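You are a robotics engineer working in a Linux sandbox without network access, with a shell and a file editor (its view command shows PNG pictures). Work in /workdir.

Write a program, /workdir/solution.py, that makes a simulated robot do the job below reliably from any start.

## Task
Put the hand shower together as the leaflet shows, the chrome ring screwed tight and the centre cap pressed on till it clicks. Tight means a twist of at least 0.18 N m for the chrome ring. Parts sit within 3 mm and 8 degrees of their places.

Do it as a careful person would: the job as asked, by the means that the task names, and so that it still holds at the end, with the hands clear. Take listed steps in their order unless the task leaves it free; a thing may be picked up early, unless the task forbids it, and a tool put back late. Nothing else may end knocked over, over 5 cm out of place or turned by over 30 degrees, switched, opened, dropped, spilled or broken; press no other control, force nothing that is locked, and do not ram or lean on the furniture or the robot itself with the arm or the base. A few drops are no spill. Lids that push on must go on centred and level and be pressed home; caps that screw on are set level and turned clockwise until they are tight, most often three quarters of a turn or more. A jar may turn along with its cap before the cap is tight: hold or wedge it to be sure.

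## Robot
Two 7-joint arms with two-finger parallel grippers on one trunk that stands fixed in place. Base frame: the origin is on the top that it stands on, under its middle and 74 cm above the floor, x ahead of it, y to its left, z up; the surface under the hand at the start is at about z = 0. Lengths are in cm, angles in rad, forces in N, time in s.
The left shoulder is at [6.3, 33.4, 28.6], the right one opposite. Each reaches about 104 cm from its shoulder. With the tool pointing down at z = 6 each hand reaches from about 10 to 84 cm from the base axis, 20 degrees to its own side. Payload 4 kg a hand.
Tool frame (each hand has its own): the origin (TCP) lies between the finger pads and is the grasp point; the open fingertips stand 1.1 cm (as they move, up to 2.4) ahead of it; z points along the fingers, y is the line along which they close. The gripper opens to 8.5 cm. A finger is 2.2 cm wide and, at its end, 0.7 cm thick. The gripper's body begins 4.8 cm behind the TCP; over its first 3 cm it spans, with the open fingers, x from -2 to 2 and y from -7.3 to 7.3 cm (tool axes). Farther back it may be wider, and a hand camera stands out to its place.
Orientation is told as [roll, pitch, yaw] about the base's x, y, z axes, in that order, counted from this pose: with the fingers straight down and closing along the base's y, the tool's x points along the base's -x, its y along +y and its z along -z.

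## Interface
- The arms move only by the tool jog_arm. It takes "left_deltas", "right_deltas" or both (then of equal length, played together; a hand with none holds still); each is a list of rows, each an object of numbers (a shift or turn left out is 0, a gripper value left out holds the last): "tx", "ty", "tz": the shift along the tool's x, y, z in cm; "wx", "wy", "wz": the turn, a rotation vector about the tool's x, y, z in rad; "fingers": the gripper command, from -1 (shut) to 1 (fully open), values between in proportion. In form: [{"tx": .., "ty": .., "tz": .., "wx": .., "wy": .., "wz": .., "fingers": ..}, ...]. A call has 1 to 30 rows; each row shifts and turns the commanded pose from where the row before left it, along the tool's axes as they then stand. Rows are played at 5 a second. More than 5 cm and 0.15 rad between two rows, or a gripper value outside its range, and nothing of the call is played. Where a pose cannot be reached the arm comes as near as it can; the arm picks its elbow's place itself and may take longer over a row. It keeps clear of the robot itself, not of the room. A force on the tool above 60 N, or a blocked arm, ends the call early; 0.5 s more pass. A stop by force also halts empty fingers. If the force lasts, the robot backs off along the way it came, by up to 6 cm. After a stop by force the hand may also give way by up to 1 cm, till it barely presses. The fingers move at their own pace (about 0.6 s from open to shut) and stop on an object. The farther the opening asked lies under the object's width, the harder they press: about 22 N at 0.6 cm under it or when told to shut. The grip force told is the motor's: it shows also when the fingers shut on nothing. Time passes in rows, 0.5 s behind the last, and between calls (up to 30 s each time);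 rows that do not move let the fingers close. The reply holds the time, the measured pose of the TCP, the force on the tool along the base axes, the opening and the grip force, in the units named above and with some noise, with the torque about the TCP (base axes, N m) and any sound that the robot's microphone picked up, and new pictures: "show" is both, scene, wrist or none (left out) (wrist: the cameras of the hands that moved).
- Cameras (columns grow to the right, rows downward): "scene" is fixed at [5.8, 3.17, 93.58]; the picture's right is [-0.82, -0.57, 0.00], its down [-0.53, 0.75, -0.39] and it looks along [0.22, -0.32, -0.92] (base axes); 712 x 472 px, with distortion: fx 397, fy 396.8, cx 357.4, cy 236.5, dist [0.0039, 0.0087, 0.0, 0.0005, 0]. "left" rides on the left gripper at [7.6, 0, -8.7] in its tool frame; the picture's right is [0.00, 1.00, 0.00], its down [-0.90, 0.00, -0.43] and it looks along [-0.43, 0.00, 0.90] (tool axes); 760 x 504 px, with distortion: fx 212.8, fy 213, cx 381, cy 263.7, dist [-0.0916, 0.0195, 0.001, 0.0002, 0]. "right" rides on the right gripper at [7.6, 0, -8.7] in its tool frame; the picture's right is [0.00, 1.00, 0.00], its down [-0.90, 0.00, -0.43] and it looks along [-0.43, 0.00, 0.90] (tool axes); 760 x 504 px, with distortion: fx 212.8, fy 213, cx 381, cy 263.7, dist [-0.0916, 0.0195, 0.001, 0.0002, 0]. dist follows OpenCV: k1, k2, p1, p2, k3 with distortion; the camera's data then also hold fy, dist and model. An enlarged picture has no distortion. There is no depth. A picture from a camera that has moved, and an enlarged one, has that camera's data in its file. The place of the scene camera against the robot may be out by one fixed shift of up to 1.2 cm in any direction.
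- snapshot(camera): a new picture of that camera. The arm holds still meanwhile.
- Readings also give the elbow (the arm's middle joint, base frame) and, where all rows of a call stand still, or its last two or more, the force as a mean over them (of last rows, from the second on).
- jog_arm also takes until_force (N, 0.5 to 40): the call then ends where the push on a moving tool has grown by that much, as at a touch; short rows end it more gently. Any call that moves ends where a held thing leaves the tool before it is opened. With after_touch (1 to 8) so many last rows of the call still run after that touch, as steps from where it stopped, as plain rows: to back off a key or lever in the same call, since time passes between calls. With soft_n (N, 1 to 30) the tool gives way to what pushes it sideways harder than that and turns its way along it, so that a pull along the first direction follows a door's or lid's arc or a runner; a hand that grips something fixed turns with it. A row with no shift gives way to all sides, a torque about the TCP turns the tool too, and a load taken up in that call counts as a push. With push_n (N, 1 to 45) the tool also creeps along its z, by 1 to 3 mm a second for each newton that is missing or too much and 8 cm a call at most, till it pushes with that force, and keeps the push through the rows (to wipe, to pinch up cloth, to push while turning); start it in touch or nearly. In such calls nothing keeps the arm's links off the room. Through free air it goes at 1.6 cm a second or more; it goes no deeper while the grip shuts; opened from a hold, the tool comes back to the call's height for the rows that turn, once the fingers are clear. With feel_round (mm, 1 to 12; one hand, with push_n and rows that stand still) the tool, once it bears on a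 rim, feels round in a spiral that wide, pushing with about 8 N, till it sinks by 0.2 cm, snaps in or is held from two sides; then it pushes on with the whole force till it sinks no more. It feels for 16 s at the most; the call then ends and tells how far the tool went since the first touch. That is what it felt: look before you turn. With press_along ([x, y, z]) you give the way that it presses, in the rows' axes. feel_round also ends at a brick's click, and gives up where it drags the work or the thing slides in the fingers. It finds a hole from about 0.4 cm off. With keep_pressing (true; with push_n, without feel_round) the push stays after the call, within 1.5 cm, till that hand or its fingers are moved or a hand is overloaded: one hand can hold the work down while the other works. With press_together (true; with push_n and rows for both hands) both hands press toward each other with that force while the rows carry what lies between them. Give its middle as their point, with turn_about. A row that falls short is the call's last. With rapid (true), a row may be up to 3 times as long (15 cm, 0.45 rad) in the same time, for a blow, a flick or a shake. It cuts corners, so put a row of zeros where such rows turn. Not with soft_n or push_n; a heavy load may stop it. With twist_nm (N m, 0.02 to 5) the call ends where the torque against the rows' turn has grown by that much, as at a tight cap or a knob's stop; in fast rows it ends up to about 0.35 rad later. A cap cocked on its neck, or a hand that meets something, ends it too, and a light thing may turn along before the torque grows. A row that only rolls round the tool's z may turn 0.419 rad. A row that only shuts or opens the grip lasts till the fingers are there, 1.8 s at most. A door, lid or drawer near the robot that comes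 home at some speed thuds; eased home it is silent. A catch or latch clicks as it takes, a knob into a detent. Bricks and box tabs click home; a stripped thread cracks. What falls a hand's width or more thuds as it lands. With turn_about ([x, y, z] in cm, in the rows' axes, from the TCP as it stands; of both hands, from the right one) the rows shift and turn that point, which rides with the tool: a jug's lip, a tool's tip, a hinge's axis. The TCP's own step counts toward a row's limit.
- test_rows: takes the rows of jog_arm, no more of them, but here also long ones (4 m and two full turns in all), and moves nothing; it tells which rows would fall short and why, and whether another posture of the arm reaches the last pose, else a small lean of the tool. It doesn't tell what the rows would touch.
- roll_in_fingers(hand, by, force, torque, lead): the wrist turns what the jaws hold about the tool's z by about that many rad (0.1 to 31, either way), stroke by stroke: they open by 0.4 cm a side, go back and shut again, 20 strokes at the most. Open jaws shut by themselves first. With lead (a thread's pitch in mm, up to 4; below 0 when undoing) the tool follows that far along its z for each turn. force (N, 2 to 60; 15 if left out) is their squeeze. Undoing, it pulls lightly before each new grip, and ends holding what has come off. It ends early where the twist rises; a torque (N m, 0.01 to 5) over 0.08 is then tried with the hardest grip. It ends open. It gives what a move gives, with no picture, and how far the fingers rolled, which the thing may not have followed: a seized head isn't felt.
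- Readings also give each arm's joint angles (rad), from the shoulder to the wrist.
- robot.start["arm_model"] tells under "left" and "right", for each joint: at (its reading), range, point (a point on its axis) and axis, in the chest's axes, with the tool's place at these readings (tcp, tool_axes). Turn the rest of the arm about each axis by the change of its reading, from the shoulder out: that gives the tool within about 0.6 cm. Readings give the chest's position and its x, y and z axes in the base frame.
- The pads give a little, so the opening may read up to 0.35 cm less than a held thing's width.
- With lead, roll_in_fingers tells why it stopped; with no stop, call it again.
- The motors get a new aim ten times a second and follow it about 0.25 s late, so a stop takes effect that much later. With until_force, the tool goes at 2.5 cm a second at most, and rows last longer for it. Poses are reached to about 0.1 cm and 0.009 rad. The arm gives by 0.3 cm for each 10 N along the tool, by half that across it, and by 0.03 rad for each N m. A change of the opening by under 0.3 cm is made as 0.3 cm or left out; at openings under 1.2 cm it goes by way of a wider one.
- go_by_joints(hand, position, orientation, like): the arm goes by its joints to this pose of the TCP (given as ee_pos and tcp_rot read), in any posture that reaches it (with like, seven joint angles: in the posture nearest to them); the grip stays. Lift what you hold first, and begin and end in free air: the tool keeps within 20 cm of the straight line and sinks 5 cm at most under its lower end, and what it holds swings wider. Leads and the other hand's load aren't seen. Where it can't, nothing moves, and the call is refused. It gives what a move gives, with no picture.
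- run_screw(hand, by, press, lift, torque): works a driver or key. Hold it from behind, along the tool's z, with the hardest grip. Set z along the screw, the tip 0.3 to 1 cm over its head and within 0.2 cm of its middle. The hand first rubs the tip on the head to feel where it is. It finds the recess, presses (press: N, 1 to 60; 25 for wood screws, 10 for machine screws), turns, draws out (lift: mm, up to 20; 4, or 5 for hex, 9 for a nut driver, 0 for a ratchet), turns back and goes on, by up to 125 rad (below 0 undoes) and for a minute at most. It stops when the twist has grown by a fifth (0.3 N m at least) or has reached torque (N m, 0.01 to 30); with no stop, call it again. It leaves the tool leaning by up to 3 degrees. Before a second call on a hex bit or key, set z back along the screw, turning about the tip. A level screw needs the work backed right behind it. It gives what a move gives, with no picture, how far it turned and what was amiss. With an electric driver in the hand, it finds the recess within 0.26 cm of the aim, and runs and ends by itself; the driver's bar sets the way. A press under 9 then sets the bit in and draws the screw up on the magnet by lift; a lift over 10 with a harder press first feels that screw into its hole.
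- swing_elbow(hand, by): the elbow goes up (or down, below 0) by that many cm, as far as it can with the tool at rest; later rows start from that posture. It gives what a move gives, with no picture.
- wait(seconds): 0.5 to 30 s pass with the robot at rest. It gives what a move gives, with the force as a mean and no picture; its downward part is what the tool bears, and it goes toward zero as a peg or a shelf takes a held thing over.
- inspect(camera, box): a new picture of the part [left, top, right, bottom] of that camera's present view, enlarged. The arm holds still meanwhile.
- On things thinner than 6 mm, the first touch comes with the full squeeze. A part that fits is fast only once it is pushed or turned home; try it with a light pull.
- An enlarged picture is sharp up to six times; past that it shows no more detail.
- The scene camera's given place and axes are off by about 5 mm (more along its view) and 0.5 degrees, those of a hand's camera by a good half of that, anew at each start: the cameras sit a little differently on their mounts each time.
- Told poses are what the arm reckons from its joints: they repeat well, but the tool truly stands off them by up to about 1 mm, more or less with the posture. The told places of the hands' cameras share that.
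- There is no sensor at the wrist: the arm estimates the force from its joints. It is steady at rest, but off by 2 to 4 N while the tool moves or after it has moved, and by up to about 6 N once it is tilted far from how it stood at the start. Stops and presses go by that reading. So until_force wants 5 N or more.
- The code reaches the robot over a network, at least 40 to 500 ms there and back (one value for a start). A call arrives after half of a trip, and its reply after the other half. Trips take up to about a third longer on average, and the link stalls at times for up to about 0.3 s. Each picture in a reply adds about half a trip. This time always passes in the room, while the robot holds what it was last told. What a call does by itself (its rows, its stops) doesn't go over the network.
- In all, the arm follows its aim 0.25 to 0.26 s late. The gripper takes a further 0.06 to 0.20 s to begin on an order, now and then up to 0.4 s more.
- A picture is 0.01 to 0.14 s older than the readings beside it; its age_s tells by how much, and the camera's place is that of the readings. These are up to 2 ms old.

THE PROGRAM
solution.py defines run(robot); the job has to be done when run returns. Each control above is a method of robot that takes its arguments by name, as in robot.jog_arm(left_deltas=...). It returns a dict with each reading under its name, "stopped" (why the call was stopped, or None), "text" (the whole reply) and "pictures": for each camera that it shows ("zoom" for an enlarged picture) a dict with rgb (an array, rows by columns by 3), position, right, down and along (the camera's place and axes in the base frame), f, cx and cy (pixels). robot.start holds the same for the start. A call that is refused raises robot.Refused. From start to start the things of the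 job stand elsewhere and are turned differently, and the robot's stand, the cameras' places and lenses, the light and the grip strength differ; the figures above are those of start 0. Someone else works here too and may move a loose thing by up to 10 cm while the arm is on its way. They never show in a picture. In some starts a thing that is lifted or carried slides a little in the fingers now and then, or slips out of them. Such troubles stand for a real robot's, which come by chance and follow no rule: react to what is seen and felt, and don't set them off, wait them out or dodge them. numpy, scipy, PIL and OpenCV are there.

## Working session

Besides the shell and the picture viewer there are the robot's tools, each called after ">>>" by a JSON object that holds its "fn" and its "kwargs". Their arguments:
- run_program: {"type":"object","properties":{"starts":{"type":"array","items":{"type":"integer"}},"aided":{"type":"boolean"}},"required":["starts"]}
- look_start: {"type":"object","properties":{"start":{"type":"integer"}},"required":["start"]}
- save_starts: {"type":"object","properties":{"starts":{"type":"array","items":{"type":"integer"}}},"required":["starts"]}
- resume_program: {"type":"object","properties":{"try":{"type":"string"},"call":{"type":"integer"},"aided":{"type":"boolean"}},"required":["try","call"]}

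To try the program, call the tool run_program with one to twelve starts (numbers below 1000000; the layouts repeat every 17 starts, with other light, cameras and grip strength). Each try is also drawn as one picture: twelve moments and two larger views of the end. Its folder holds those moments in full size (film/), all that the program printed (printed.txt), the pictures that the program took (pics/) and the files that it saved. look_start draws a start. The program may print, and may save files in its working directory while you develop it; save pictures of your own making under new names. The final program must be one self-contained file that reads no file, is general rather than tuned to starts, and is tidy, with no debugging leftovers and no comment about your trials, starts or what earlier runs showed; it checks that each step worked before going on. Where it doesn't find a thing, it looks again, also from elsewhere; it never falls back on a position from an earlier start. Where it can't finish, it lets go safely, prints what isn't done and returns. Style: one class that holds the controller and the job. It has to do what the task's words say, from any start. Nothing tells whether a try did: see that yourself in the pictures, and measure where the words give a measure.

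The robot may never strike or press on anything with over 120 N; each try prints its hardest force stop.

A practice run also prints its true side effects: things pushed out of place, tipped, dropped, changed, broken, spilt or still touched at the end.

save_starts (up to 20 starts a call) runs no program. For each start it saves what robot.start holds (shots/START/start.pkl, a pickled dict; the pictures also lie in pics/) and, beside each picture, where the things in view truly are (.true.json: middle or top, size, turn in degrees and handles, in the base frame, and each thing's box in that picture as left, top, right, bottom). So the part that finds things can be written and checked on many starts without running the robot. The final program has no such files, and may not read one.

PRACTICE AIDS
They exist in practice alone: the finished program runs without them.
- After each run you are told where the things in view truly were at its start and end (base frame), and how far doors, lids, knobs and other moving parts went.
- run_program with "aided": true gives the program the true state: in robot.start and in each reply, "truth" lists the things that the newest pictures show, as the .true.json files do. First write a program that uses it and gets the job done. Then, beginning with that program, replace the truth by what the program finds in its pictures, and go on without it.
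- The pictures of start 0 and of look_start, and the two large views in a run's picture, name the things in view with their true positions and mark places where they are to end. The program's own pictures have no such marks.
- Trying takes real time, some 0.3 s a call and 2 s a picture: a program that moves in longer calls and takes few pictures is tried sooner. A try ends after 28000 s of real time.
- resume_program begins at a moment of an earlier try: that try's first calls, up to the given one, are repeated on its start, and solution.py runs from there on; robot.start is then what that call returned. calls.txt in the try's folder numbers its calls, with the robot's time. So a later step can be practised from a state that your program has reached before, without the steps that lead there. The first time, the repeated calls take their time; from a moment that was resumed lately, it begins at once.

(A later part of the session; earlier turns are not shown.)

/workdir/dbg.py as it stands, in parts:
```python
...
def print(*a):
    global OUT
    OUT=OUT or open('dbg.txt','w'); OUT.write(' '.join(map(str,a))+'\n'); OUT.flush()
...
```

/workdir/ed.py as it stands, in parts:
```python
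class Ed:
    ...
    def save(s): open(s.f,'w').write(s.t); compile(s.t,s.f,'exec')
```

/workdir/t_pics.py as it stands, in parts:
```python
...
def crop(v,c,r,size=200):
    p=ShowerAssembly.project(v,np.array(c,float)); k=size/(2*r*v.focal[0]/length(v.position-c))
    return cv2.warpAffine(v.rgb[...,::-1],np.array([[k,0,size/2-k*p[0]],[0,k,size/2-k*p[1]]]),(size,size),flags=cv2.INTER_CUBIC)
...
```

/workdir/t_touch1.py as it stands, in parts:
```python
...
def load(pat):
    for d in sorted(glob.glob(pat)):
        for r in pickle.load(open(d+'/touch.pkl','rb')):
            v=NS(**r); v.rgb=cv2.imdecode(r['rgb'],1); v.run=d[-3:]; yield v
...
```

>>> {"fn": "run_program", "kwargs": {"starts": [169,170,171,172,173,174,175,176,177,178,179,180]}}

```text
start 169: the program ran to its end; ended at 665 s after 432 calls; force stops 0; side effects: none; picture: runs/071_start169/film.png
truly, at the start (base frame, cm): shower handle middle [16.3, -30.7, 3.4], turned 89.0 degrees; seal ring middle [31.0, 1.0, 1.3], turned -90.0 degrees; inlet strainer middle [24.1, -29.0, 0.8], turned -119.0 degrees; diverter disc middle [12.2, -12.6, 0.5], turned -130.0 degrees; pulse wheel middle [42.9, -1.7, 0.5], turned 5.0 degrees; spray chamber middle [32.9, -21.4, 0.7], turned -163.0 degrees; nozzle plate middle [29.9, -7.0, 1.4], turned -95.0 degrees; chrome ring middle [23.5, -51.0, 1.8], turned -32.0 degrees; centre cap middle [27.0, -24.9, 0.6], turned -13.0 degrees; leaflet middle [52.5, -28.8, 13.3], turned -99.0 degrees
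truly, at the end (base frame, cm): shower handle middle [43.9, 11.9, 3.4], turned -30.0 degrees; seal ring middle [36.9, 16.0, 2.2], turned -90.0 degrees; inlet strainer middle [35.7, 16.6, 3.1], turned -44.0 degrees; pulse wheel middle [36.9, 15.9, 4.5], turned 58.0 degrees; spray chamber middle [36.9, 15.9, 4.7], turned 150.0 degrees; nozzle plate middle [36.9, 15.9, 5.5], turned -27.0 degrees; chrome ring middle [36.9, 15.9, 4.2], turned -31.0 degrees; centre cap middle [36.9, 15.9, 6.5], turned -17.0 degrees; leaflet middle [52.5, -28.8, 13.3], turned -99.0 degrees

start 170: the program ran to its end; ended at 695 s after 441 calls; force stops 0; side effects: none; picture: runs/071_start170/film.png
truly, at the start (base frame, cm): shower handle middle [20.5, -18.8, 3.4], turned 132.0 degrees; seal ring middle [36.0, 6.0, 1.3], turned -90.0 degrees; inlet strainer middle [44.1, -16.5, 0.8], turned -159.0 degrees; diverter disc middle [21.2, 8.5, 0.5], turned -74.0 degrees; pulse wheel middle [27.8, 5.0, 0.5], turned -76.0 degrees; spray chamber middle [37.0, -26.3, 0.7], turned -40.0 degrees; nozzle plate middle [36.3, -1.9, 1.4], turned -87.0 degrees; chrome ring middle [35.7, -36.3, 1.8], turned -53.0 degrees; centre cap middle [30.8, -53.4, 0.6], turned 124.0 degrees; leaflet middle [58.8, -31.5, 13.3], turned -88.0 degrees
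truly, at the end (base frame, cm): shower handle middle [25.8, -12.1, 3.4], turned 150.0 degrees; seal ring middle [32.8, -16.2, 2.2], turned -92.0 degrees; inlet strainer middle [33.9, -16.8, 3.1], turned 156.0 degrees; diverter disc middle [32.8, -16.1, 3.5], turned 150.0 degrees; pulse wheel middle [32.8, -16.1, 4.5], turned -86.0 degrees; spray chamber middle [32.8, -16.2, 4.7], turned -31.0 degrees; nozzle plate middle [32.8, -16.2, 5.5], turned -32.0 degrees; chrome ring middle [32.8, -16.1, 4.2], turned -62.0 degrees; centre cap middle [32.8, -16.1, 6.5], turned 129.0 degrees; leaflet middle [58.8, -31.5, 13.3], turned -88.0 degrees

start 171: the program ran to its end; ended at 607 s after 432 calls; force stops 0; side effects: none; picture: runs/071_start171/film.png
truly, at the start (base frame, cm): shower handle middle [44.1, -10.8, 3.4], turned -165.0 degrees; seal ring middle [46.0, 16.0, 1.3], turned -90.0 degrees; inlet strainer middle [55.3, 9.0, 0.8], turned -61.0 degrees; diverter disc middle [26.3, 23.2, 0.5], turned -17.0 degrees; pulse wheel middle [37.8, -1.3, 0.5], turned 162.0 degrees; spray chamber middle [27.7, -25.8, 0.7], turned 46.0 degrees; nozzle plate middle [45.5, 8.4, 1.4], turned -90.0 degrees; chrome ring middle [44.0, -34.0, 1.8], turned -101.0 degrees; centre cap middle [22.1, -7.9, 0.6], turned -167.0 degrees; leaflet middle [67.7, -13.7, 13.3], turned -90.0 degrees
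truly, at the end (base frame, cm): shower handle middle [45.1, -10.7, 3.4], turned -167.0 degrees; seal ring middle [52.9, -9.0, 2.2], turned -70.0 degrees; inlet strainer middle [54.2, -8.7, 3.1], turned 171.0 degrees; diverter disc middle [52.9, -8.9, 3.5], turned -171.0 degrees; pulse wheel middle [52.9, -8.9, 4.5], turned 145.0 degrees; spray chamber middle [52.9, -8.9, 4.7], turned 10.0 degrees; nozzle plate middle [52.9, -8.9, 5.5], turned -169.0 degrees; chrome ring middle [52.9, -8.9, 4.2], turned -82.0 degrees; centre cap middle [52.9, -8.9, 6.5], turned -165.0 degrees; leaflet middle [67.7, -13.7, 13.3], turned -90.0 degrees

start 172: the program ran to its end; ended at 612 s after 451 calls; force stops 0; side effects: none; picture: runs/071_start172/film.png
truly, at the start (base frame, cm): shower handle middle [56.1, 15.1, 3.4], turned 100.0 degrees; seal ring middle [76.0, -6.0, 1.3], turned 180.0 degrees; inlet strainer middle [76.1, -13.4, 0.8], turned -19.0 degrees; diverter disc middle [71.5, 15.2, 0.5], turned -107.0 degrees; pulse wheel middle [58.6, -8.4, 0.5], turned 63.0 degrees; spray chamber middle [39.3, 2.5, 0.7], turned 44.0 degrees; nozzle plate middle [68.0, -6.0, 1.4], turned 180.0 degrees; chrome ring middle [19.8, -1.1, 1.8], turned 28.0 degrees; centre cap middle [36.3, 13.5, 0.6], turned -78.0 degrees; leaflet middle [50.1, -27.0, 13.3], turned -170.0 degrees
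truly, at the end (base frame, cm): shower handle middle [55.9, 16.1, 3.4], turned 101.0 degrees; seal ring middle [57.5, 8.2, 2.2], turned 161.0 degrees; inlet strainer middle [57.8, 7.0, 3.1], turned 1.0 degrees; diverter disc middle [57.5, 8.3, 3.5], turned 100.0 degrees; pulse wheel middle [57.5, 8.3, 4.5], turned 30.0 degrees; spray chamber middle [57.5, 8.3, 4.7], turned 93.0 degrees; nozzle plate middle [57.5, 8.3, 5.5], turned 92.0 degrees; chrome ring middle [57.5, 8.3, 4.2], turned 14.0 degrees; centre cap middle [57.5, 8.3, 6.5], turned -80.0 degrees; leaflet middle [50.1, -27.0, 13.3], turned -170.0 degrees
Mishap: the seal ring has shifted in the fingers.

start 173: the program ran to its end; ended at 685 s after 431 calls; force stops 0; side effects: none; picture: runs/071_start173/film.png
truly, at the start (base frame, cm): shower handle middle [18.8, -14.8, 3.4], turned 86.0 degrees; seal ring middle [21.2, 15.6, 1.3], turned -45.0 degrees; inlet strainer middle [37.0, 7.3, 0.8], turned -176.0 degrees; diverter disc middle [9.5, 20.7, 0.5], turned -116.0 degrees; pulse wheel middle [34.2, 26.4, 0.5], turned -62.0 degrees; spray chamber middle [46.4, -17.3, 0.7], turned 147.0 degrees; nozzle plate middle [26.9, 9.9, 1.4], turned -45.0 degrees; chrome ring middle [60.0, -28.6, 1.8], turned 90.0 degrees; centre cap middle [39.9, -20.0, 0.6], turned 173.0 degrees; leaflet middle [59.4, 10.5, 13.3], turned -46.0 degrees
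truly, at the end (base frame, cm): shower handle middle [21.5, -3.6, 3.4], turned 150.0 degrees; seal ring middle [28.5, -7.5, 2.2], turned -61.0 degrees; diverter disc middle [28.5, -7.6, 3.5], turned 153.0 degrees; pulse wheel middle [28.5, -7.6, 4.5], turned -76.0 degrees; spray chamber middle [28.5, -7.6, 4.7], turned 148.0 degrees; nozzle plate middle [28.5, -7.6, 5.5], turned -30.0 degrees; chrome ring middle [28.5, -7.6, 4.2], turned 78.0 degrees; centre cap middle [28.5, -7.6, 6.5], turned 173.0 degrees; leaflet middle [59.4, 10.5, 13.3], turned -46.0 degrees

start 174: the program ran to its end; ended at 627 s after 444 calls; force stops 0; side effects: none; picture: runs/071_start174/film.png
truly, at the start (base frame, cm): shower handle middle [19.7, -12.7, 3.4], turned 85.0 degrees; seal ring middle [36.0, 6.0, 1.3], turned -90.0 degrees; inlet strainer middle [25.9, -22.3, 0.8], turned 88.0 degrees; diverter disc middle [23.6, 17.0, 0.5], turned -7.0 degrees; pulse wheel middle [35.4, 14.4, 0.5], turned 147.0 degrees; spray chamber middle [17.8, -52.5, 0.7], turned 71.0 degrees; nozzle plate middle [36.0, -2.0, 1.4], turned -90.0 degrees; chrome ring middle [31.5, -54.7, 1.8], turned -127.0 degrees; centre cap middle [29.1, -36.8, 0.6], turned 161.0 degrees; leaflet middle [56.1, -25.6, 13.3], turned -97.0 degrees
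truly, at the end (base frame, cm): shower handle middle [25.5, -11.6, 3.4], turned 153.0 degrees; seal ring middle [32.7, -15.3, 2.2], turned -84.0 degrees; inlet strainer middle [33.9, -15.9, 3.1], turned 138.0 degrees; diverter disc middle [32.6, -15.3, 3.5], turned 154.0 degrees; pulse wheel middle [32.7, -15.3, 4.5], turned 158.0 degrees; spray chamber middle [32.7, -15.3, 4.7], turned 153.0 degrees; nozzle plate middle [32.7, -15.3, 5.5], turned -36.0 degrees; chrome ring middle [32.7, -15.3, 4.2], turned -135.0 degrees; centre cap middle [32.7, -15.3, 6.5], turned 164.0 degrees; leaflet middle [56.1, -25.6, 13.3], turned -97.0 degrees

start 175: the program ran to its end; ended at 3733 s after 1487 calls; force stops 0; side effects: none; picture: runs/071_start175/film.png
truly, at the start (base frame, cm): shower handle middle [45.1, -11.6, 3.4], turned -6.0 degrees; seal ring middle [14.0, 6.0, 1.3], turned 0.0 degrees; inlet strainer middle [49.5, 10.1, 0.8], turned 117.0 degrees; diverter disc middle [28.4, -2.7, 0.5], turned 125.0 degrees; pulse wheel middle [40.5, 12.2, 0.5], turned 152.0 degrees; spray chamber middle [58.6, -1.7, 0.7], turned -94.0 degrees; nozzle plate middle [22.3, 6.6, 1.4], turned 2.0 degrees; chrome ring middle [60.8, 12.5, 1.8], turned -104.0 degrees; centre cap middle [61.8, -13.4, 0.6], turned 56.0 degrees; leaflet middle [45.9, 28.9, 13.3], turned 4.0 degrees
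truly, at the end (base frame, cm): 
Mishap: the seal ring slipped out of the fingers.
Mishap: not found: seal ring.
Mishap: not found: seal ring.
Mishap: not found: seal ring.
Mishap: not found: seal ring.
Mishap: not found: seal ring.
Mishap: not found: seal ring.
Mishap: not found: seal ring.
Mishap: not found: seal ring.
Mishap: not found: seal ring.
Giving up: too many mishaps in one step. Not done: seal ring, inlet strainer, diverter disc, pulse wheel, spray chamber, nozzle plate, chrome ring, centre cap.

start 176: the program ran to its end; ended at 617 s after 432 calls; force stops 0; side effects: none; picture: runs/071_start176/film.png
truly, at the start (base frame, cm): shower handle middle [57.6, -1.2, 3.4], turned -168.0 degrees; seal ring middle [19.4, 10.3, 1.3], turned -2.0 degrees; inlet strainer middle [54.2, -19.2, 0.8], turned 145.0 degrees; diverter disc middle [27.8, -7.9, 0.5], turned 174.0 degrees; pulse wheel middle [43.0, -3.2, 0.5], turned 84.0 degrees; spray chamber middle [68.0, 11.4, 0.7], turned -106.0 degrees; nozzle plate middle [27.0, 11.0, 1.4], turned 0.0 degrees; chrome ring middle [83.4, 2.2, 1.8], turned -40.0 degrees; centre cap middle [38.9, -0.2, 0.6], turned 13.0 degrees; leaflet middle [54.8, 28.7, 13.3], turned -3.0 degrees
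truly, at the end (base frame, cm): shower handle middle [57.7, -1.0, 3.4], turned -170.0 degrees; seal ring middle [65.6, 0.4, 2.2], turned -10.0 degrees; inlet strainer middle [66.9, 0.6, 3.1], turned 131.0 degrees; diverter disc middle [65.6, 0.4, 3.5], turned -170.0 degrees; pulse wheel middle [65.6, 0.4, 4.5], turned 104.0 degrees; spray chamber middle [65.6, 0.4, 4.7], turned 10.0 degrees; nozzle plate middle [65.6, 0.4, 5.5], turned 11.0 degrees; chrome ring middle [65.6, 0.4, 4.2], turned 11.0 degrees; centre cap middle [65.6, 0.4, 6.5], turned 8.0 degrees; leaflet middle [54.8, 28.7, 13.3], turned -3.0 degrees

start 177: the program ran to its end; ended at 754 s after 460 calls; force stops 0; side effects: none; picture: runs/071_start177/film.png
truly, at the start (base frame, cm): shower handle middle [67.2, 2.1, 3.4], turned 31.0 degrees; seal ring middle [29.5, 10.4, 1.3], turned 1.0 degrees; inlet strainer middle [18.8, 15.0, 0.8], turned 133.0 degrees; diverter disc middle [50.3, -4.6, 0.5], turned 96.0 degrees; pulse wheel middle [50.5, 5.2, 0.5], turned -111.0 degrees; spray chamber middle [89.3, 3.1, 0.7], turned -155.0 degrees; nozzle plate middle [37.0, 12.2, 1.4], turned 0.0 degrees; chrome ring middle [47.9, 14.7, 1.8], turned 18.0 degrees; centre cap middle [84.3, -13.6, 0.6], turned 126.0 degrees; leaflet middle [59.9, 30.5, 13.3], turned 1.0 degrees
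truly, at the end (base frame, cm): shower handle middle [44.6, -18.9, 3.4], turned -61.0 degrees; seal ring middle [40.7, -11.9, 2.2], turned -2.0 degrees; inlet strainer middle [40.0, -10.7, 3.1], turned 175.0 degrees; diverter disc middle [40.7, -11.8, 3.5], turned -64.0 degrees; pulse wheel middle [40.7, -11.8, 4.5], turned -120.0 degrees; spray chamber middle [40.7, -11.8, 4.7], turned 121.0 degrees; nozzle plate middle [40.7, -11.8, 5.5], turned -58.0 degrees; chrome ring middle [40.7, -11.8, 4.2], turned 10.0 degrees; centre cap middle [40.7, -11.8, 6.5], turned -174.0 degrees; leaflet middle [59.9, 30.5, 13.3], turned 1.0 degrees

start 178: the program ran to its end; ended at 792 s after 471 calls; force stops 0; side effects: none; picture: runs/071_start178/film.png
truly, at the start (base frame, cm): shower handle middle [16.5, -17.7, 3.4], turned -126.0 degrees; seal ring middle [17.7, 19.1, 1.3], turned -45.0 degrees; inlet strainer middle [28.7, -17.0, 0.8], turned 32.0 degrees; diverter disc middle [27.8, 27.8, 0.5], turned 41.0 degrees; pulse wheel middle [38.4, -0.2, 0.5], turned 129.0 degrees; spray chamber middle [46.4, -21.8, 0.7], turned -72.0 degrees; nozzle plate middle [22.7, 12.8, 1.4], turned -46.0 degrees; chrome ring middle [39.2, -12.1, 1.8], turned 127.0 degrees; centre cap middle [28.7, -31.1, 0.6], turned 149.0 degrees; leaflet middle [56.1, 8.1, 13.3], turned -45.0 degrees
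truly, at the end (base frame, cm): shower handle middle [12.9, -12.4, 3.4], turned -149.0 degrees; seal ring middle [19.8, -8.2, 2.2], turned -15.0 degrees; inlet strainer middle [20.9, -7.5, 3.1], turned -48.0 degrees; diverter disc middle [19.8, -8.3, 3.5], turned -149.0 degrees; pulse wheel middle [19.8, -8.2, 4.5], turned 126.0 degrees; spray chamber middle [19.7, -8.3, 4.7], turned -152.0 degrees; nozzle plate middle [19.7, -8.3, 5.5], turned 28.0 degrees; chrome ring middle [19.8, -8.3, 4.2], turned 119.0 degrees; centre cap middle [19.8, -8.3, 6.5], turned 151.0 degrees; leaflet middle [56.1, 8.1, 13.3], turned -45.0 degrees
Mishap: the fingers met something on the way down to the handle.

start 179: the program ran to its end; ended at 688 s after 440 calls; force stops 0; side effects: none; picture: runs/071_start179/film.png
truly, at the start (base frame, cm): shower handle middle [24.7, -8.4, 3.4], turned -34.0 degrees; seal ring middle [14.1, 22.6, 1.3], turned -45.0 degrees; inlet strainer middle [36.1, -16.9, 0.8], turned 101.0 degrees; diverter disc middle [30.9, 11.7, 0.5], turned 79.0 degrees; pulse wheel middle [11.9, 13.3, 0.5], turned 86.0 degrees; spray chamber middle [44.5, -4.1, 0.7], turned -74.0 degrees; nozzle plate middle [20.1, 17.2, 1.4], turned -36.0 degrees; chrome ring middle [35.5, 1.0, 1.8], turned -46.0 degrees; centre cap middle [43.6, -21.8, 0.6], turned 145.0 degrees; leaflet middle [49.7, 20.1, 13.3], turned -50.0 degrees
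truly, at the end (base frame, cm): shower handle middle [24.8, -8.0, 3.4], turned -38.0 degrees; seal ring middle [18.5, -3.0, 2.2], turned 36.0 degrees; inlet strainer middle [17.5, -2.2, 3.1], turned 107.0 degrees; diverter disc middle [18.5, -3.0, 3.5], turned -38.0 degrees; pulse wheel middle [18.5, -3.1, 4.5], turned 97.0 degrees; spray chamber middle [18.5, -3.0, 4.7], turned -35.0 degrees; nozzle plate middle [18.6, -3.1, 5.5], turned -32.0 degrees; chrome ring middle [18.5, -3.1, 4.2], turned -61.0 degrees; centre cap middle [18.5, -3.1, 6.5], turned 138.0 degrees; leaflet middle [49.7, 20.1, 13.3], turned -50.0 degrees
Mishap: the chrome ring is no longer where it was seen.

start 180: the program ran to its end; ended at 731 s after 437 calls; force stops 0; side effects: none; picture: runs/071_start180/film.png
truly, at the start (base frame, cm): shower handle middle [27.8, -27.2, 3.4], turned 158.0 degrees; seal ring middle [17.7, 19.0, 1.3], turned -47.0 degrees; diverter disc middle [19.6, 2.7, 0.5], turned 115.0 degrees; pulse wheel middle [44.1, -2.0, 0.5], turned -90.0 degrees; spray chamber middle [31.8, -6.7, 0.7], turned 10.0 degrees; nozzle plate middle [23.3, 13.4, 1.4], turned -45.0 degrees; chrome ring middle [55.8, -16.7, 1.8], turned 27.0 degrees; centre cap middle [50.7, -31.1, 0.6], turned 29.0 degrees; leaflet middle [56.0, 15.5, 13.3], turned -47.0 degrees
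truly, at the end (base frame, cm): shower handle middle [27.3, -27.2, 3.4], turned 157.0 degrees; seal ring middle [34.7, -30.3, 2.2], turned 113.0 degrees; diverter disc middle [34.8, -30.3, 3.5], turned 158.0 degrees; pulse wheel middle [34.8, -30.4, 4.5], turned -115.0 degrees; spray chamber middle [34.8, -30.3, 4.7], turned -19.0 degrees; nozzle plate middle [34.7, -30.4, 5.5], turned -21.0 degrees; chrome ring middle [34.8, -30.3, 4.2], turned 53.0 degrees; centre cap middle [34.8, -30.3, 6.5], turned 38.0 degrees; leaflet middle [56.0, 15.5, 13.3], turned -47.0 degrees
```

View /workdir/runs/071_start175/film.png

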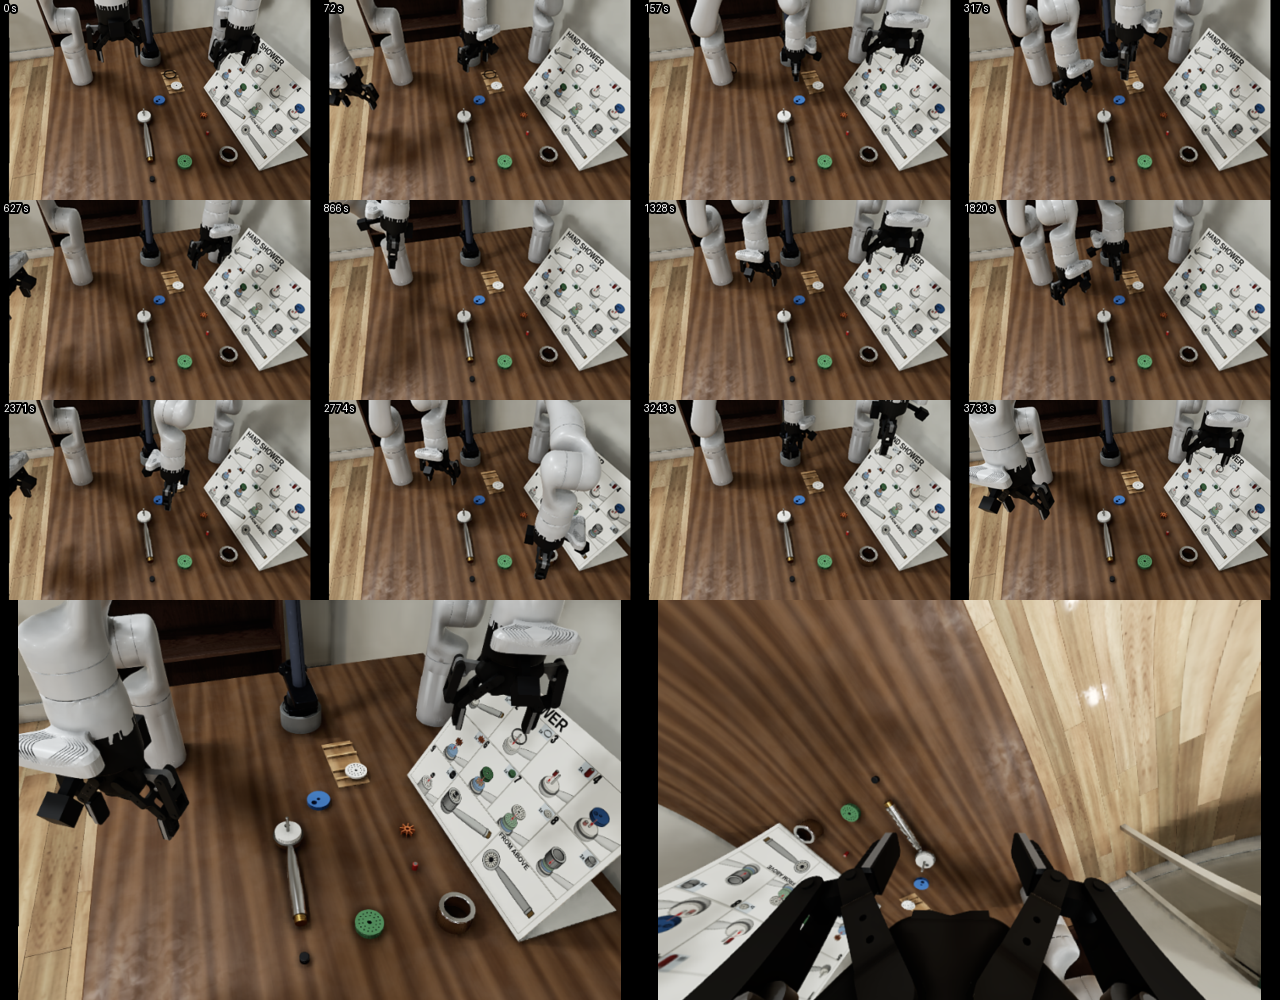

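```bash
cd /workdir/runs/071_start175 && ls | head; ls film | head -20; ls pics | wc -l; cut -c1-220 calls.txt | sed -n 75,150p
```

```text
calls.txt
film
film.png
pics
printed.txt
solution.py
00_0s.png
01_72s.png
02_157s.png
03_317s.png
04_627s.png
05_866s.png
06_1328s.png
07_1820s.png
08_2371s.png
09_2774s.png
10_3243s.png
11_3733s.png
936
75 123.4 s swing_elbow
76 125.2 s go_by_joints
77 127.8 s jog_arm
78 128.2 s inspect
79 130.2 s jog_arm
80 130.8 s inspect
81 132.9 s jog_arm
82 133.4 s inspect
83 134.9 s jog_arm
84 139.4 s jog_arm
85 141.4 s jog_arm
86 143.5 s jog_arm
87 144.0 s inspect
88 146.2 s jog_arm
89 146.7 s inspect
90 148.7 s jog_arm
91 150.0 s jog_arm
92 151.2 s jog_arm
93 152.8 s jog_arm
94 154.1 s jog_arm
95 156.7 s jog_arm
96 157.8 s jog_arm
97 159.1 s jog_arm
98 160.5 s jog_arm
99 161.8 s jog_arm
100 164.3 s jog_arm
101 164.8 s inspect
102 167.4 s jog_arm
103 168.9 s jog_arm
104 172.5 s jog_arm
105 173.7 s jog_arm
106 174.9 s jog_arm
107 176.0 s jog_arm
108 177.2 s jog_arm
109 178.3 s jog_arm
110 181.5 s jog_arm
111 183.1 s jog_arm
112 184.7 s jog_arm
113 185.1 s inspect
114 188.6 s jog_arm
115 190.5 s swing_elbow
116 192.5 s go_by_joints
117 195.2 s jog_arm
118 197.0 s jog_arm
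119 197.4 s inspect
120 200.1 s jog_arm
121 200.6 s inspect
122 202.9 s jog_arm
123 203.4 s inspect
124 207.0 s jog_arm
125 209.3 s go_by_joints
126 210.7 s jog_arm
127 211.2 s inspect
128 223.6 s jog_arm
129 224.1 s inspect
130 226.7 s jog_arm
131 229.2 s go_by_joints
132 231.3 s jog_arm
133 232.8 s go_by_joints
134 233.9 s jog_arm
135 234.3 s inspect
136 236.8 s jog_arm
137 237.2 s inspect
138 249.3 s jog_arm
139 250.7 s jog_arm
140 251.2 s inspect
141 254.6 s jog_arm
142 258.0 s jog_arm
143 259.9 s swing_elbow
144 262.2 s go_by_joints
145 264.6 s jog_arm
146 266.7 s jog_arm
147 267.1 s inspect
148 269.9 s jog_arm
149 271.3 s jog_arm
150 275.5 s jog_arm
```

```bash
cd /workdir/runs/071_start175 && python3 -c "
from PIL import Image
import glob
fs=['film/02_157s.png','film/03_317s.png','film/04_627s.png','film/11_3733s.png']
ims=[Image.open(f) for f in fs]
print(ims[0].size)
w,h=ims[0].size
out=Image.new('RGB',(1400,1000))
for i,im in enumerate(ims):
    c=im.crop((int(w*.05),int(h*.1),int(w*.6),int(h*.7))).resize((700,500),Image.LANCZOS)
    out.paste(c,((i%2)*700,(i//2)*500))
out.save('/workdir/v/f175.png')
"; ls pics | head -120 | tr '\n' ' '
```

```text
(640, 400)
000_left.json 000_left.png 000_right.json 000_right.png 000_scene.json 000_scene.png 007_zoom.json 007_zoom.png 009_zoom.json 009_zoom.png 010_zoom.json 010_zoom.png 011_zoom.json 011_zoom.png 012_zoom.json 012_zoom.png 013_zoom.json 013_zoom.png 014_zoom.json 014_zoom.png 015_zoom.json 015_zoom.png 017_zoom.json 017_zoom.png 018_zoom.json 018_zoom.png 019_zoom.json 019_zoom.png 020_zoom.json 020_zoom.png 021_zoom.json 021_zoom.png 031_zoom.json 031_zoom.png 034_zoom.json 034_zoom.png 036_zoom.json 036_zoom.png 037_zoom.json 037_zoom.png 039_zoom.json 039_zoom.png 042_zoom.json 042_zoom.png 044_zoom.json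 044_zoom.png 049_zoom.json 049_zoom.png 052_zoom.json 052_zoom.png 054_zoom.json 054_zoom.png 061_zoom.json 061_zoom.png 064_zoom.json 064_zoom.png 066_zoom.json 066_zoom.png 077_zoom.json 077_zoom.png 079_zoom.json 079_zoom.png 082_zoom.json 082_zoom.png 087_zoom.json 087_zoom.png 089_zoom.json 089_zoom.png 092_zoom.json 092_zoom.png 098_zoom.json 098_zoom.png 1003_zoom.json 1003_zoom.png 1005_zoom.json 1005_zoom.png 1007_zoom.json 1007_zoom.png 1010_zoom.json 1010_zoom.png 1012_zoom.json 1012_zoom.png 1014_zoom.json 1014_zoom.png 1018_zoom.json 1018_zoom.png 101_zoom.json 101_zoom.png 1021_zoom.json 1021_zoom.png 1023_zoom.json 1023_zoom.png 1026_zoom.json 1026_zoom.png 1029_zoom.json 1029_zoom.png 1032_zoom.json 1032_zoom.png 1034_zoom.json 1034_zoom.png 1038_zoom.json 1038_zoom.png 103_zoom.json 103_zoom.png 1040_zoom.json 1040_zoom.png 1046_zoom.json 1046_zoom.png 1049_zoom.json 1049_zoom.png 1051_zoom.json 1051_zoom.png 1054_zoom.json 1054_zoom.png 1056_zoom.json 1056_zoom.png 1059_zoom.json 1059_zoom.png 1061_zoom.json 1061_zoom.png 
```

View /workdir/v/f175.png

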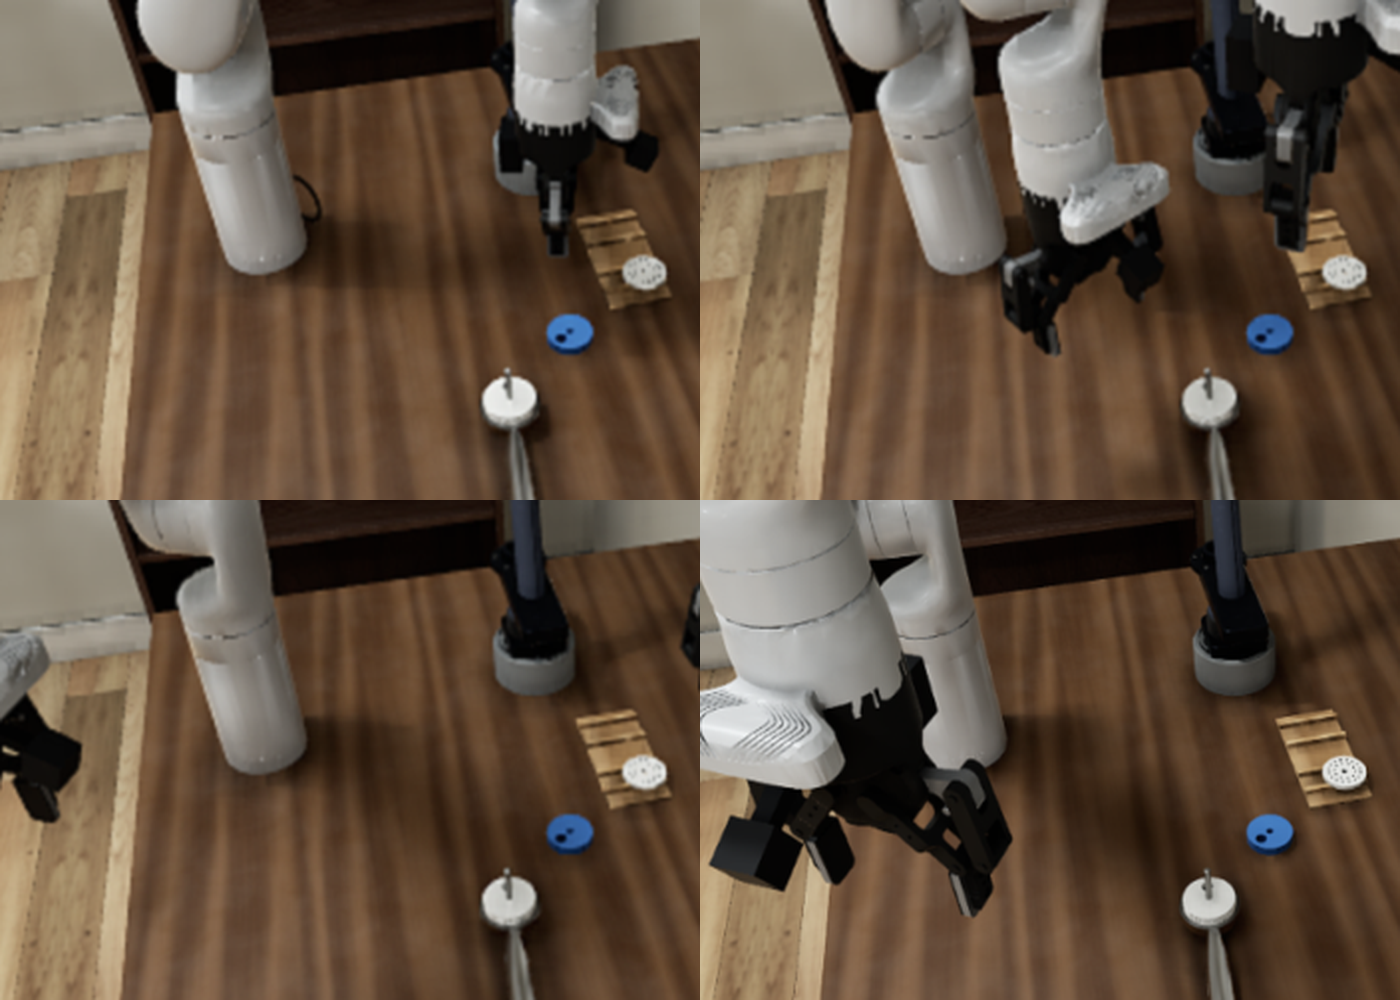

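```bash
cd /workdir && grep -l "seal ring slipped\|seal ring has shifted" runs/*/dbg.txt runs/*/printed.txt 2>/dev/null | tr '\n' ' '; echo; for f in $(grep -l "seal ring slipped" runs/0[4-7]*/dbg.txt); do echo "== $f"; grep -n -m1 -B3 -A14 "seal ring slipped" $f | grep -v "overlook\|scan " | cut -c1-230 | grep -i "slipped\|POSE\|grasp\|sight\|HEARD" | head -6; done
```

```text
runs/030_start10/dbg.txt runs/030_start4/dbg.txt runs/033_start6/dbg.txt runs/039_start54/dbg.txt runs/042_start61/dbg.txt runs/044_start104/dbg.txt runs/046_start112/dbg.txt runs/046_start115/dbg.txt runs/046_start121/dbg.txt runs/046_start122/dbg.txt runs/048_start132/dbg.txt runs/048_start83/dbg.txt runs/050_start2/dbg.txt runs/050_start6/dbg.txt runs/051_start0/dbg.txt runs/051_start4/dbg.txt runs/059_start150/dbg.txt runs/060_start154/dbg.txt runs/064_start150/dbg.txt runs/064_start154/dbg.txt runs/068_start162/dbg.txt runs/068_start166/dbg.txt runs/030_start10/printed.txt runs/030_start4/printed.txt runs/033_start6/printed.txt runs/036_start46/printed.txt runs/036_start51/printed.txt runs/036_start54/printed.txt runs/039_start54/printed.txt runs/043_start104/printed.txt runs/043_start109/printed.txt runs/043_start110/printed.txt runs/043_start111/printed.txt runs/049_start132/printed.txt runs/049_start2/printed.txt runs/052_start138/printed.txt runs/052_start144/printed.txt runs/054_start155/printed.txt runs/071_start172/printed.txt runs/071_start175/printed.txt 
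== runs/042_start61/dbg.txt
45-   [102] STOPPED stopped in row 7 (right hand): the held thing left the tool; the commanded pose is now the measured one
47:PRINT Mishap: the seal ring slipped out of the fingers. check_load:1125 < follow:214 < glide:222 < cross:409 < travel:398 < insist:1402
== runs/046_start122/dbg.txt
59-   [115] STOPPED stopped in row 2 (right hand): the held thing left the tool; the commanded pose is now the measured one
61:PRINT Mishap: the seal ring slipped out of the fingers. check_load:1159 < follow:214 < glide:222 < move:236 < lift:267 < pick_up:1151 < bring:1404 < fit:1410 < insist:1439
75-[147 t202]   POSE seal ring 0.33 [38.99 24.11  2.82] [ 0.97 -0.21 -0.07] guess [41.62 26.69  1.3 ] true [20.5, 15.4, 1.3] tilt 0 foot 1.1
== runs/048_start83/dbg.txt
47-   [111] HEARD thud
48-   [111] STOPPED stopped in row 5 (right hand): the held thing left the tool; the commanded pose is now the measured one
50:PRINT Mishap: the seal ring slipped out of the fingers. check_load:1167 < follow:216 < glide:224 < move:238 < put_on:1284 < bring:1415 < fit:1420 < insist:1449
64-[136 t239]   POSE seal ring 1.42 [37.43 -0.34  0.1 ] [-0.    0.03  1.  ] guess [37.94 -0.31  1.3 ] true [37.5, -0.3, 0.2] tilt 180 foot 0.0
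== runs/050_start6/dbg.txt
98-   [104] HEARD thud
99-   [104] STOPPED stopped in row 9 (right hand): the held thing left the tool; the commanded pose is now the measured one
101:PRINT Mishap: the seal ring slipped out of the fingers. check_load:1168 < follow:216 < glide:224 < cross:416 < travel:405 < approach_head:1263 < put_on:1284 < bring:1417 < fit:1422 < insist:1451
== runs/051_start0/dbg.txt
93-   [114] HEARD thud
94-   [114] STOPPED stopped in row 12 (right hand): the held thing left the tool; the commanded pose is now the measured one
96:PRINT Mishap: the seal ring slipped out of the fingers. check_load:1169 < follow:217 < glide:225 < cross:417 < travel:406 < set_down:1179 < free_hands:1461 < insist:1468
103-[126 t209]   POSE seal ring 1.09 [ 36.09 -25.19   1.1 ] [-0.12  0.28  0.95] guess [ 35.99 -24.85   1.3 ] true [36.1, -25.2, 1.1] tilt 19 foot -0.4
106-[132 t226]   grasp width 0.59
== runs/051_start4/dbg.txt
67-   [102] STOPPED stopped in row 7 (left hand): the held thing left the tool; the commanded pose is now the measured one
69:PRINT Mishap: the seal ring slipped out of the fingers. check_load:1169 < follow:217 < glide:225 < cross:417 < travel:406 < approach_head:1274 < put_on:1297 < bring:1435 < fit:1440 < insist:1469
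83-[131 t171]   POSE seal ring 1.11 [28.02 -2.07 -0.05] [0.03 0.07 1.  ] guess [28.43 -2.07  1.3 ] true [28.0, -2.1, 0.2] tilt 0 foot 0.0
== runs/059_start150/dbg.txt
78-   [127] HEARD thud
79-   [127] STOPPED stopped in row 11 (right hand): the held thing left the tool; the commanded pose is now the measured one
81:PRINT Mishap: the seal ring slipped out of the fingers. check_load:1191 < follow:228 < glide:236 < cross:429 < travel:418 < approach_head:1297 < put_on:1320 < bring:1459 < fit:1464 < insist:1493
94-[148 t259]   POSE seal ring 0.41 [8.71 1.86 0.13] [ 0.14 -0.06 -0.99] guess [9.29 1.89 1.3 ] true [32.7, 1.9, 0.2] tilt 0 foot 0.0
95-[148 t259]   POSE seal ring 0.39 [ 9.01  1.88 -0.1 ] [-0.07  0.07  0.99] guess [9.29 1.89 1.3 ] true [32.7, 1.9, 0.2] tilt 0 foot 0.0
== runs/060_start154/dbg.txt
64-   [101] STOPPED stopped in row 2 (right hand): the held thing left the tool; the commanded pose is now the measured one
66:PRINT Mishap: the seal ring slipped out of the fingers. check_load:1191 < follow:228 < glide:236 < move:250 < lift:281 < pick_up:1182 < bring:1458 < fit:1464 < insist:1493
79-[130 t171]   POSE seal ring 1.32 [46.06 16.11  1.21] [-0.02 -0.04  1.  ] guess [45.82 16.21  1.3 ] true [46.0, 16.1, 1.3] tilt 0 foot 1.1
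== runs/064_start150/dbg.txt
81-   [101] STOPPED stopped in row 2 (right hand): the held thing left the tool; the commanded pose is now the measured one
83:PRINT Mishap: the seal ring slipped out of the fingers. check_load:1195 < follow:230 < glide:238 < move:252 < line_up:1330 < put_on:1372 < bring:1514 < fit_next:1520 < insist:1549
== runs/064_start154/dbg.txt
70-   [111] STOPPED stopped in row 2 (right hand): the held thing left the tool; the commanded pose is now the measured one
72:PRINT Mishap: the seal ring slipped out of the fingers. check_load:1195 < follow:230 < glide:238 < move:252 < line_up:1330 < put_on:1372 < bring:1514 < fit_next:1520 < insist:1549
83-[131 t173]    sight inlet strainer [0.99] [55.34  8.99  1.65  0.  ] moved 0.16 err [ 0.04 -0.01 -0.05  0.  ] tilt 0
== runs/068_start162/dbg.txt
86-   [110] STOPPED stopped in row 11 (right hand): the held thing left the tool; the commanded pose is now the measured one
88:PRINT Mishap: the seal ring slipped out of the fingers. check_load:1196 < follow:230 < glide:238 < cross:431 < travel:420 < approach_head:1303 < put_on:1373 < bring:1515 < fit_next:1521 < insist:1550
90-   [112] HEARD thud, thud
```

```bash
cd /workdir && sed -n 80,140p dbg.py; cat exp_drop2.py; cat exp_ring.py | head -50
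```

```text
        if s.leaflet is not None:
            el=np.array(r[hand+'_elbow'],float); c=s.body(hand,s.aim[hand][None])[0][0]; m=c[-4]
            ELB.append((hand,s.robot.n,s.aim[hand].copy(),el,m,np.array(r[hand+'_joint angles']),s.wall.copy(),s.measured(hand)[0]))
            if 'short' in r['text'] or 'clear of' in r['text']: s.say('TEXT',s.aim[hand],np.array(r[hand+'_joint angles']),[l for l in r['text'].split('\n') if 'short' in l or 'clear of' in l])
            if s.room_distance(el)<10 and length(el-s.last_el.get(hand,0))>1 or r['stopped'] and 'blocked' in r['stopped']: s.say('      elbow',hand,el,'model',m,'room %.1f'%s.room_distance(el),'aim',s.aim[hand],np.array(r[hand+'_joint angles'])); s.last_el[hand]=el
        return r
    last_el={}
    def map_room(s,v):
        r=super().map_room(v); s.say('room',r,s.leaflet,s.wall); return r
    def parking(s,hand,k):
        for p in super().parking(hand,k): s.say(' parking',hand,p); yield p
    def take(s,hand,name,grip):
        s.say('take',hand,name,grip); super().take(hand,name,grip); s.t_grip=s.robot.t; s.say(' took',s.held[hand].grip,s.held[hand].width,s.aim[hand],s.state[hand+'_ft_force'])
    def set_down(s,hand,goal):
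        s.say('set_down',hand,goal); super().set_down(hand,goal)
    def measure_load(s,hand):
        g=s.held[hand].grip.copy(); super().measure_load(hand); s.say(' load change',s.held[hand].grip-g)
    def lower(s,hand,to,*a):
        z=super().lower(hand,to,*a); s.say('   lower to %.2f got %.2f'%(to,z),s.state[hand+'_ft_force'],'TOUCH' if s.state['stopped'] else ''); return z
    def press(s,hand,rows,**o):
        r=super().press(hand,rows,**o); s.say('   press',o.get('push_n'),s.aim[hand],s.state[hand+'_ft_force'],s.state[hand+'_wrist_torque'],s.state[hand+'_width']); return r
    def free_hands(s):
        s.say('free_hands',{k:(t['centre'],t['tilt'],t['yaw']) for k,t in s.robot.T.items() if t['tilt']>3}); super().free_hands()
    def wriggle(s,hand,seat,to,sway=0.0):
        nm=s.held[hand].name; m=s.measured(hand); e0=(m[0]-s.aim[hand][:3])[:2]
        h=super().wriggle(hand,seat,to,sway); s.say('   wriggle',nm.split()[-1],'sway',sway,'to %.2f got %.2f'%(to,h),'miss',e0,s.state[hand+'_ft_force'],'TOUCH' if s.state['stopped'] else ''); return h
    def fit_next(s):
        name=STEPS[len(s.done)]; s.say('=== fit',name); super().fit_next()
        T=s.robot.T; h=T['shower handle']['yaw']
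        s.say('TURNS after',name,'handle',h,{k.split()[-1]:round(float(np.degrees(wrap(np.radians(T[k]['yaw']-h),PARTS[k].period)))) for k in (DISC,WHEEL,CHAMBER,PLATE) if k in s.done+[name]},'z',T[name]['centre'][2],'tilt',T[name]['tilt'])
        return name
    def straighten(s,hand):
        m=s.body(hand,s.aim[hand][None])[0][0,-4]; a=length(m-s.state[hand+'_elbow']); q=s.state[hand+'_joint angles'][2]; t=s.robot.t; n=s.robot.n
        super().straighten(hand); s.say('     straighten',hand,'%.1f -> %.1f q3 %.2f -> %.2f dt %.1f calls %d'%(a,length(m-s.state[hand+'_elbow']),q,s.state[hand+'_joint angles'][2],s.robot.t-t,s.robot.n-n),s.measured(hand)[0]-s.aim[hand][:3])
    def check_load(s,hand):
        if s.held[hand] and 'left the tool' in (s.state['stopped'] or ''): s.say('SLIP',s.held[hand].name,s.aim[hand],'since grip %.1f s'%(s.robot.t-s.t_grip))
        super().check_load(hand)
def go(robot,fn=None):
    global OUT
    OUT=None; ELB.clear(); d=Dbg(robot); CUR[:]=[d]
    try: (fn or Dbg.run)(d)
    except Exception as e: d.say(' < '.join(f'{f.name}:{f.lineno}' for f in traceback.extract_tb(e.__traceback__)[::-1] if 'main' in f.filename)); main.print('CRASH',repr(e))
    d.say('end; pictures',d.robot.pics)
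    pickle.dump(d.log,open('log.pkl','wb')); pickle.dump(ELB,open('elb.pkl','wb'))
def resume(robot,run,k,fn=None):
    M=pickle.load(open(f'/workdir/runs/{run}/mishap{k}.pkl','rb')); now=robot.start
    class R:
        Refused=robot.Refused; start=M.pop('start0',None) or pickle.load(open(f'/workdir/shots/{run.split("start")[1]}/start.pkl','rb'))
        def __getattr__(s,k): return getattr(robot,k)
    def rest(s):
        vars(s).update(M); s.state.update(now); s.robot.note(now); s.free_hands()
        if fn: return fn(s)
        while CAP not in s.done:
            name=s.insist(s.fit_next)
            if name==RING: s.insist(s.screw_ring)
            s.done.append(name)
    go(R(),rest)
import sys; sys.path.insert(0,'/workdir')
from dbg import *
def drop(s,name,kind,rng):
    part=PARTS[name]; H=s.place[HANDLE]
    cost,hand,grip,goal=s.plan(name,s.free_places(name,8))
    s.pick_up(hand,name,grip)
    for k in range(200):
        lean=rng.uniform(0,.3)
        if kind=='head': xy=H[:2]+rng.uniform(.3,4)*unit(rng.uniform(0,7))[:2]; z=rng.uniform(7.5,10)
        elif kind=='shaft': xy=H[:2]-rng.uniform(5,15)*unit(H[3])[:2]+rng.normal(size=2); z=rng.uniform(4.5,7)
        elif kind=='rack': xy=s.rack[rng.integers(len(s.rack))]+rng.normal(size=2)*2; z=rng.uniform(3,6)
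        else: xy=goal[:2]+rng.normal(size=2)*2; z=rng.uniform(4,8); lean=rng.uniform(.5,1.45)
        g=grip.copy(); g[4]=lean
        pose=s.unwound(hand,holding(np.array([*xy,z+part.height,rng.uniform(0,7)]),g))
        if s.clearance(hand,np.array([pose,raised(pose,4)]),part.width+1).min()>0.3: break
    else: pose=s.aim[hand]
    s.travel(hand,pose); s.held[hand]=None; s.set_fingers(hand,part.width+1.5); s.robot.wait(seconds=1); s.lift(hand,4)
    raise RuntimeError('DROPPED')
def exp(s):
    rng=np.random.default_rng(int(abs(s.state['left_ee_pos'][0]*1e4+s.state['right_ee_pos'][1]*1e6)))
    kinds=dict(zip(STEPS,rng.permutation(['head','head','head','head','shaft','rack','free','free'])))
    fit=s.fit
    def fit2(name):
        if name in kinds and name in s.place:
            s.say('DROP',name,kinds[name]); drop(s,name,kinds.pop(name),rng)
        fit(name)
    s.fit=fit2
    s.run()
def run(robot): go(robot,exp)
import sys; sys.path.insert(0,'/workdir')
import dbg
from dbg import *
def fn(s):
    s.insist(s.survey)
    for hand in SIDE: s.insist(s.calibrate,hand)
    while PLATE not in s.done: s.done.append(s.insist(s.fit_next))
    jog=s.jog
    def spy(hand,rows,**o):
        r=jog(hand,rows,**o); T=s.robot.T; h=T['shower handle']['yaw']; t=T[RING]
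        if t['centre'][2]<9.5 and length(np.array(t['centre'])-T[PLATE]['centre'])<5:
            s.say('RT',[round(float(np.degrees(wrap(np.radians(T[k]['yaw']-h),PARTS[k].period)))) for k in ON_POST],'h',h,T['shower handle']['centre'][:2],'ring',t['centre'],t['tilt'],t['yaw'],'plate',T[PLATE]['centre'],T[PLATE]['at']==s.robot.n,r[hand+'_ft_force'],r[hand+'_width'])
        return r
    s.jog=spy
    lower=s.lower
    def slow(hand,to,*a):
        if not(s.held[hand] and s.held[hand].name==RING): return lower(hand,to,*a)
        while s.aim[hand][2]>to+0.01:
            z=ShowerAssembly.lower(s,hand,max(to,s.aim[hand][2]-0.6))
            if s.state['stopped']: break
        return z
    s.lower=slow
    s.insist(s.fit_next)
def run(robot): go(robot,fn)
```

```bash
cd /workdir/runs/071_start175 && sed -n 55,101p calls.txt | tr '\n' ';'; echo; python3 - <<'E'
import json,glob
import numpy as np
for n in (77,79,82,87,89,92,98,101,103):
    j=json.load(open(f'pics/{n:03d}_zoom.json')); print(n,{k:(np.round(v,2).tolist() if k in('position','along','f') else v) for k,v in j.items() if k in('position','along','f','time','camera')})
E
cat /workdir/mont.py
```

```text
55 88.0 s jog_arm;56 89.7 s jog_arm;57 91.2 s go_by_joints;58 92.6 s jog_arm;59 96.1 s jog_arm;60 97.9 s jog_arm;61 98.5 s inspect;62 100.5 s jog_arm;63 101.0 s inspect;64 103.0 s jog_arm;65 103.5 s inspect;66 107.1 s jog_arm;67 110.5 s jog_arm;68 112.0 s swing_elbow;69 112.6 s inspect;70 114.6 s jog_arm;71 115.0 s inspect;72 117.0 s jog_arm;73 117.5 s inspect;74 121.1 s jog_arm;75 123.4 s swing_elbow;76 125.2 s go_by_joints;77 127.8 s jog_arm;78 128.2 s inspect;79 130.2 s jog_arm;80 130.8 s inspect;81 132.9 s jog_arm;82 133.4 s inspect;83 134.9 s jog_arm;84 139.4 s jog_arm;85 141.4 s jog_arm;86 143.5 s jog_arm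;87 144.0 s inspect;88 146.2 s jog_arm;89 146.7 s inspect;90 148.7 s jog_arm;91 150.0 s jog_arm;92 151.2 s jog_arm;93 152.8 s jog_arm;94 154.1 s jog_arm;95 156.7 s jog_arm;96 157.8 s jog_arm;97 159.1 s jog_arm;98 160.5 s jog_arm;99 161.8 s jog_arm;100 164.3 s jog_arm;101 164.8 s inspect;
77 {'position': [28.89, -7.16, 27.49], 'along': [-0.04, 0.43, -0.9], 'f': 1230.6}
79 {'position': [28.45, -2.57, 18.52], 'along': [-0.04, 0.43, -0.9], 'f': 858.0}
82 {'position': [29.26, -10.15, 13.99], 'along': [-0.04, 0.43, -0.9], 'f': 1048.7}
87 {'position': [33.05, 3.6, 14.05], 'along': [-0.26, -0.34, -0.9], 'f': 1048.7}
89 {'position': [28.44, -2.56, 18.55], 'along': [-0.25, -0.34, -0.9], 'f': 865.9}
92 {'position': [31.12, 1.15, 27.57], 'along': [-0.25, -0.34, -0.91], 'f': 1230.6}
98 {'position': [23.92, -3.43, 27.54], 'along': [0.42, 0.08, -0.9], 'f': 1230.6}
101 {'position': [28.45, -2.5, 18.54], 'along': [0.42, 0.08, -0.9], 'f': 871.6}
103 {'position': [20.99, -3.97, 14.01], 'along': [0.42, 0.08, -0.9], 'f': 1059.4}
import cv2,numpy as np,sys,glob,os
def mont(files,out,cols=2,w=712,gamma=1.0):
    ims=[]
    for x in files:
        im=cv2.imread(x) if isinstance(x,str) else x
        h=int(w*2/3)
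        s=min(w/im.shape[1],h/im.shape[0])
        im=cv2.resize(im,None,fx=s,fy=s,interpolation=cv2.INTER_AREA if s<1 else cv2.INTER_CUBIC)
        c=np.zeros((h,w,3),np.uint8); c[:min(h,im.shape[0]),:min(w,im.shape[1])]=im[:h,:w]
        if gamma!=1: c=(255*(c/255.)**gamma).astype(np.uint8)
        if isinstance(x,str): cv2.putText(c,os.path.basename(x)[:-4],(4,16),0,0.55,(0,255,255),1)
        ims.append(c)
    while len(ims)%cols: ims.append(ims[0]*0)
    cv2.imwrite(out,np.vstack([np.hstack(ims[i:i+cols]) for i in range(0,len(ims),cols)]))
if __name__=='__main__':
    cols=int(sys.argv[1]); w=int(sys.argv[2]); g=float(sys.argv[3])
    mont(sys.argv[4:],'/workdir/v/a.png',cols,w,g)
```

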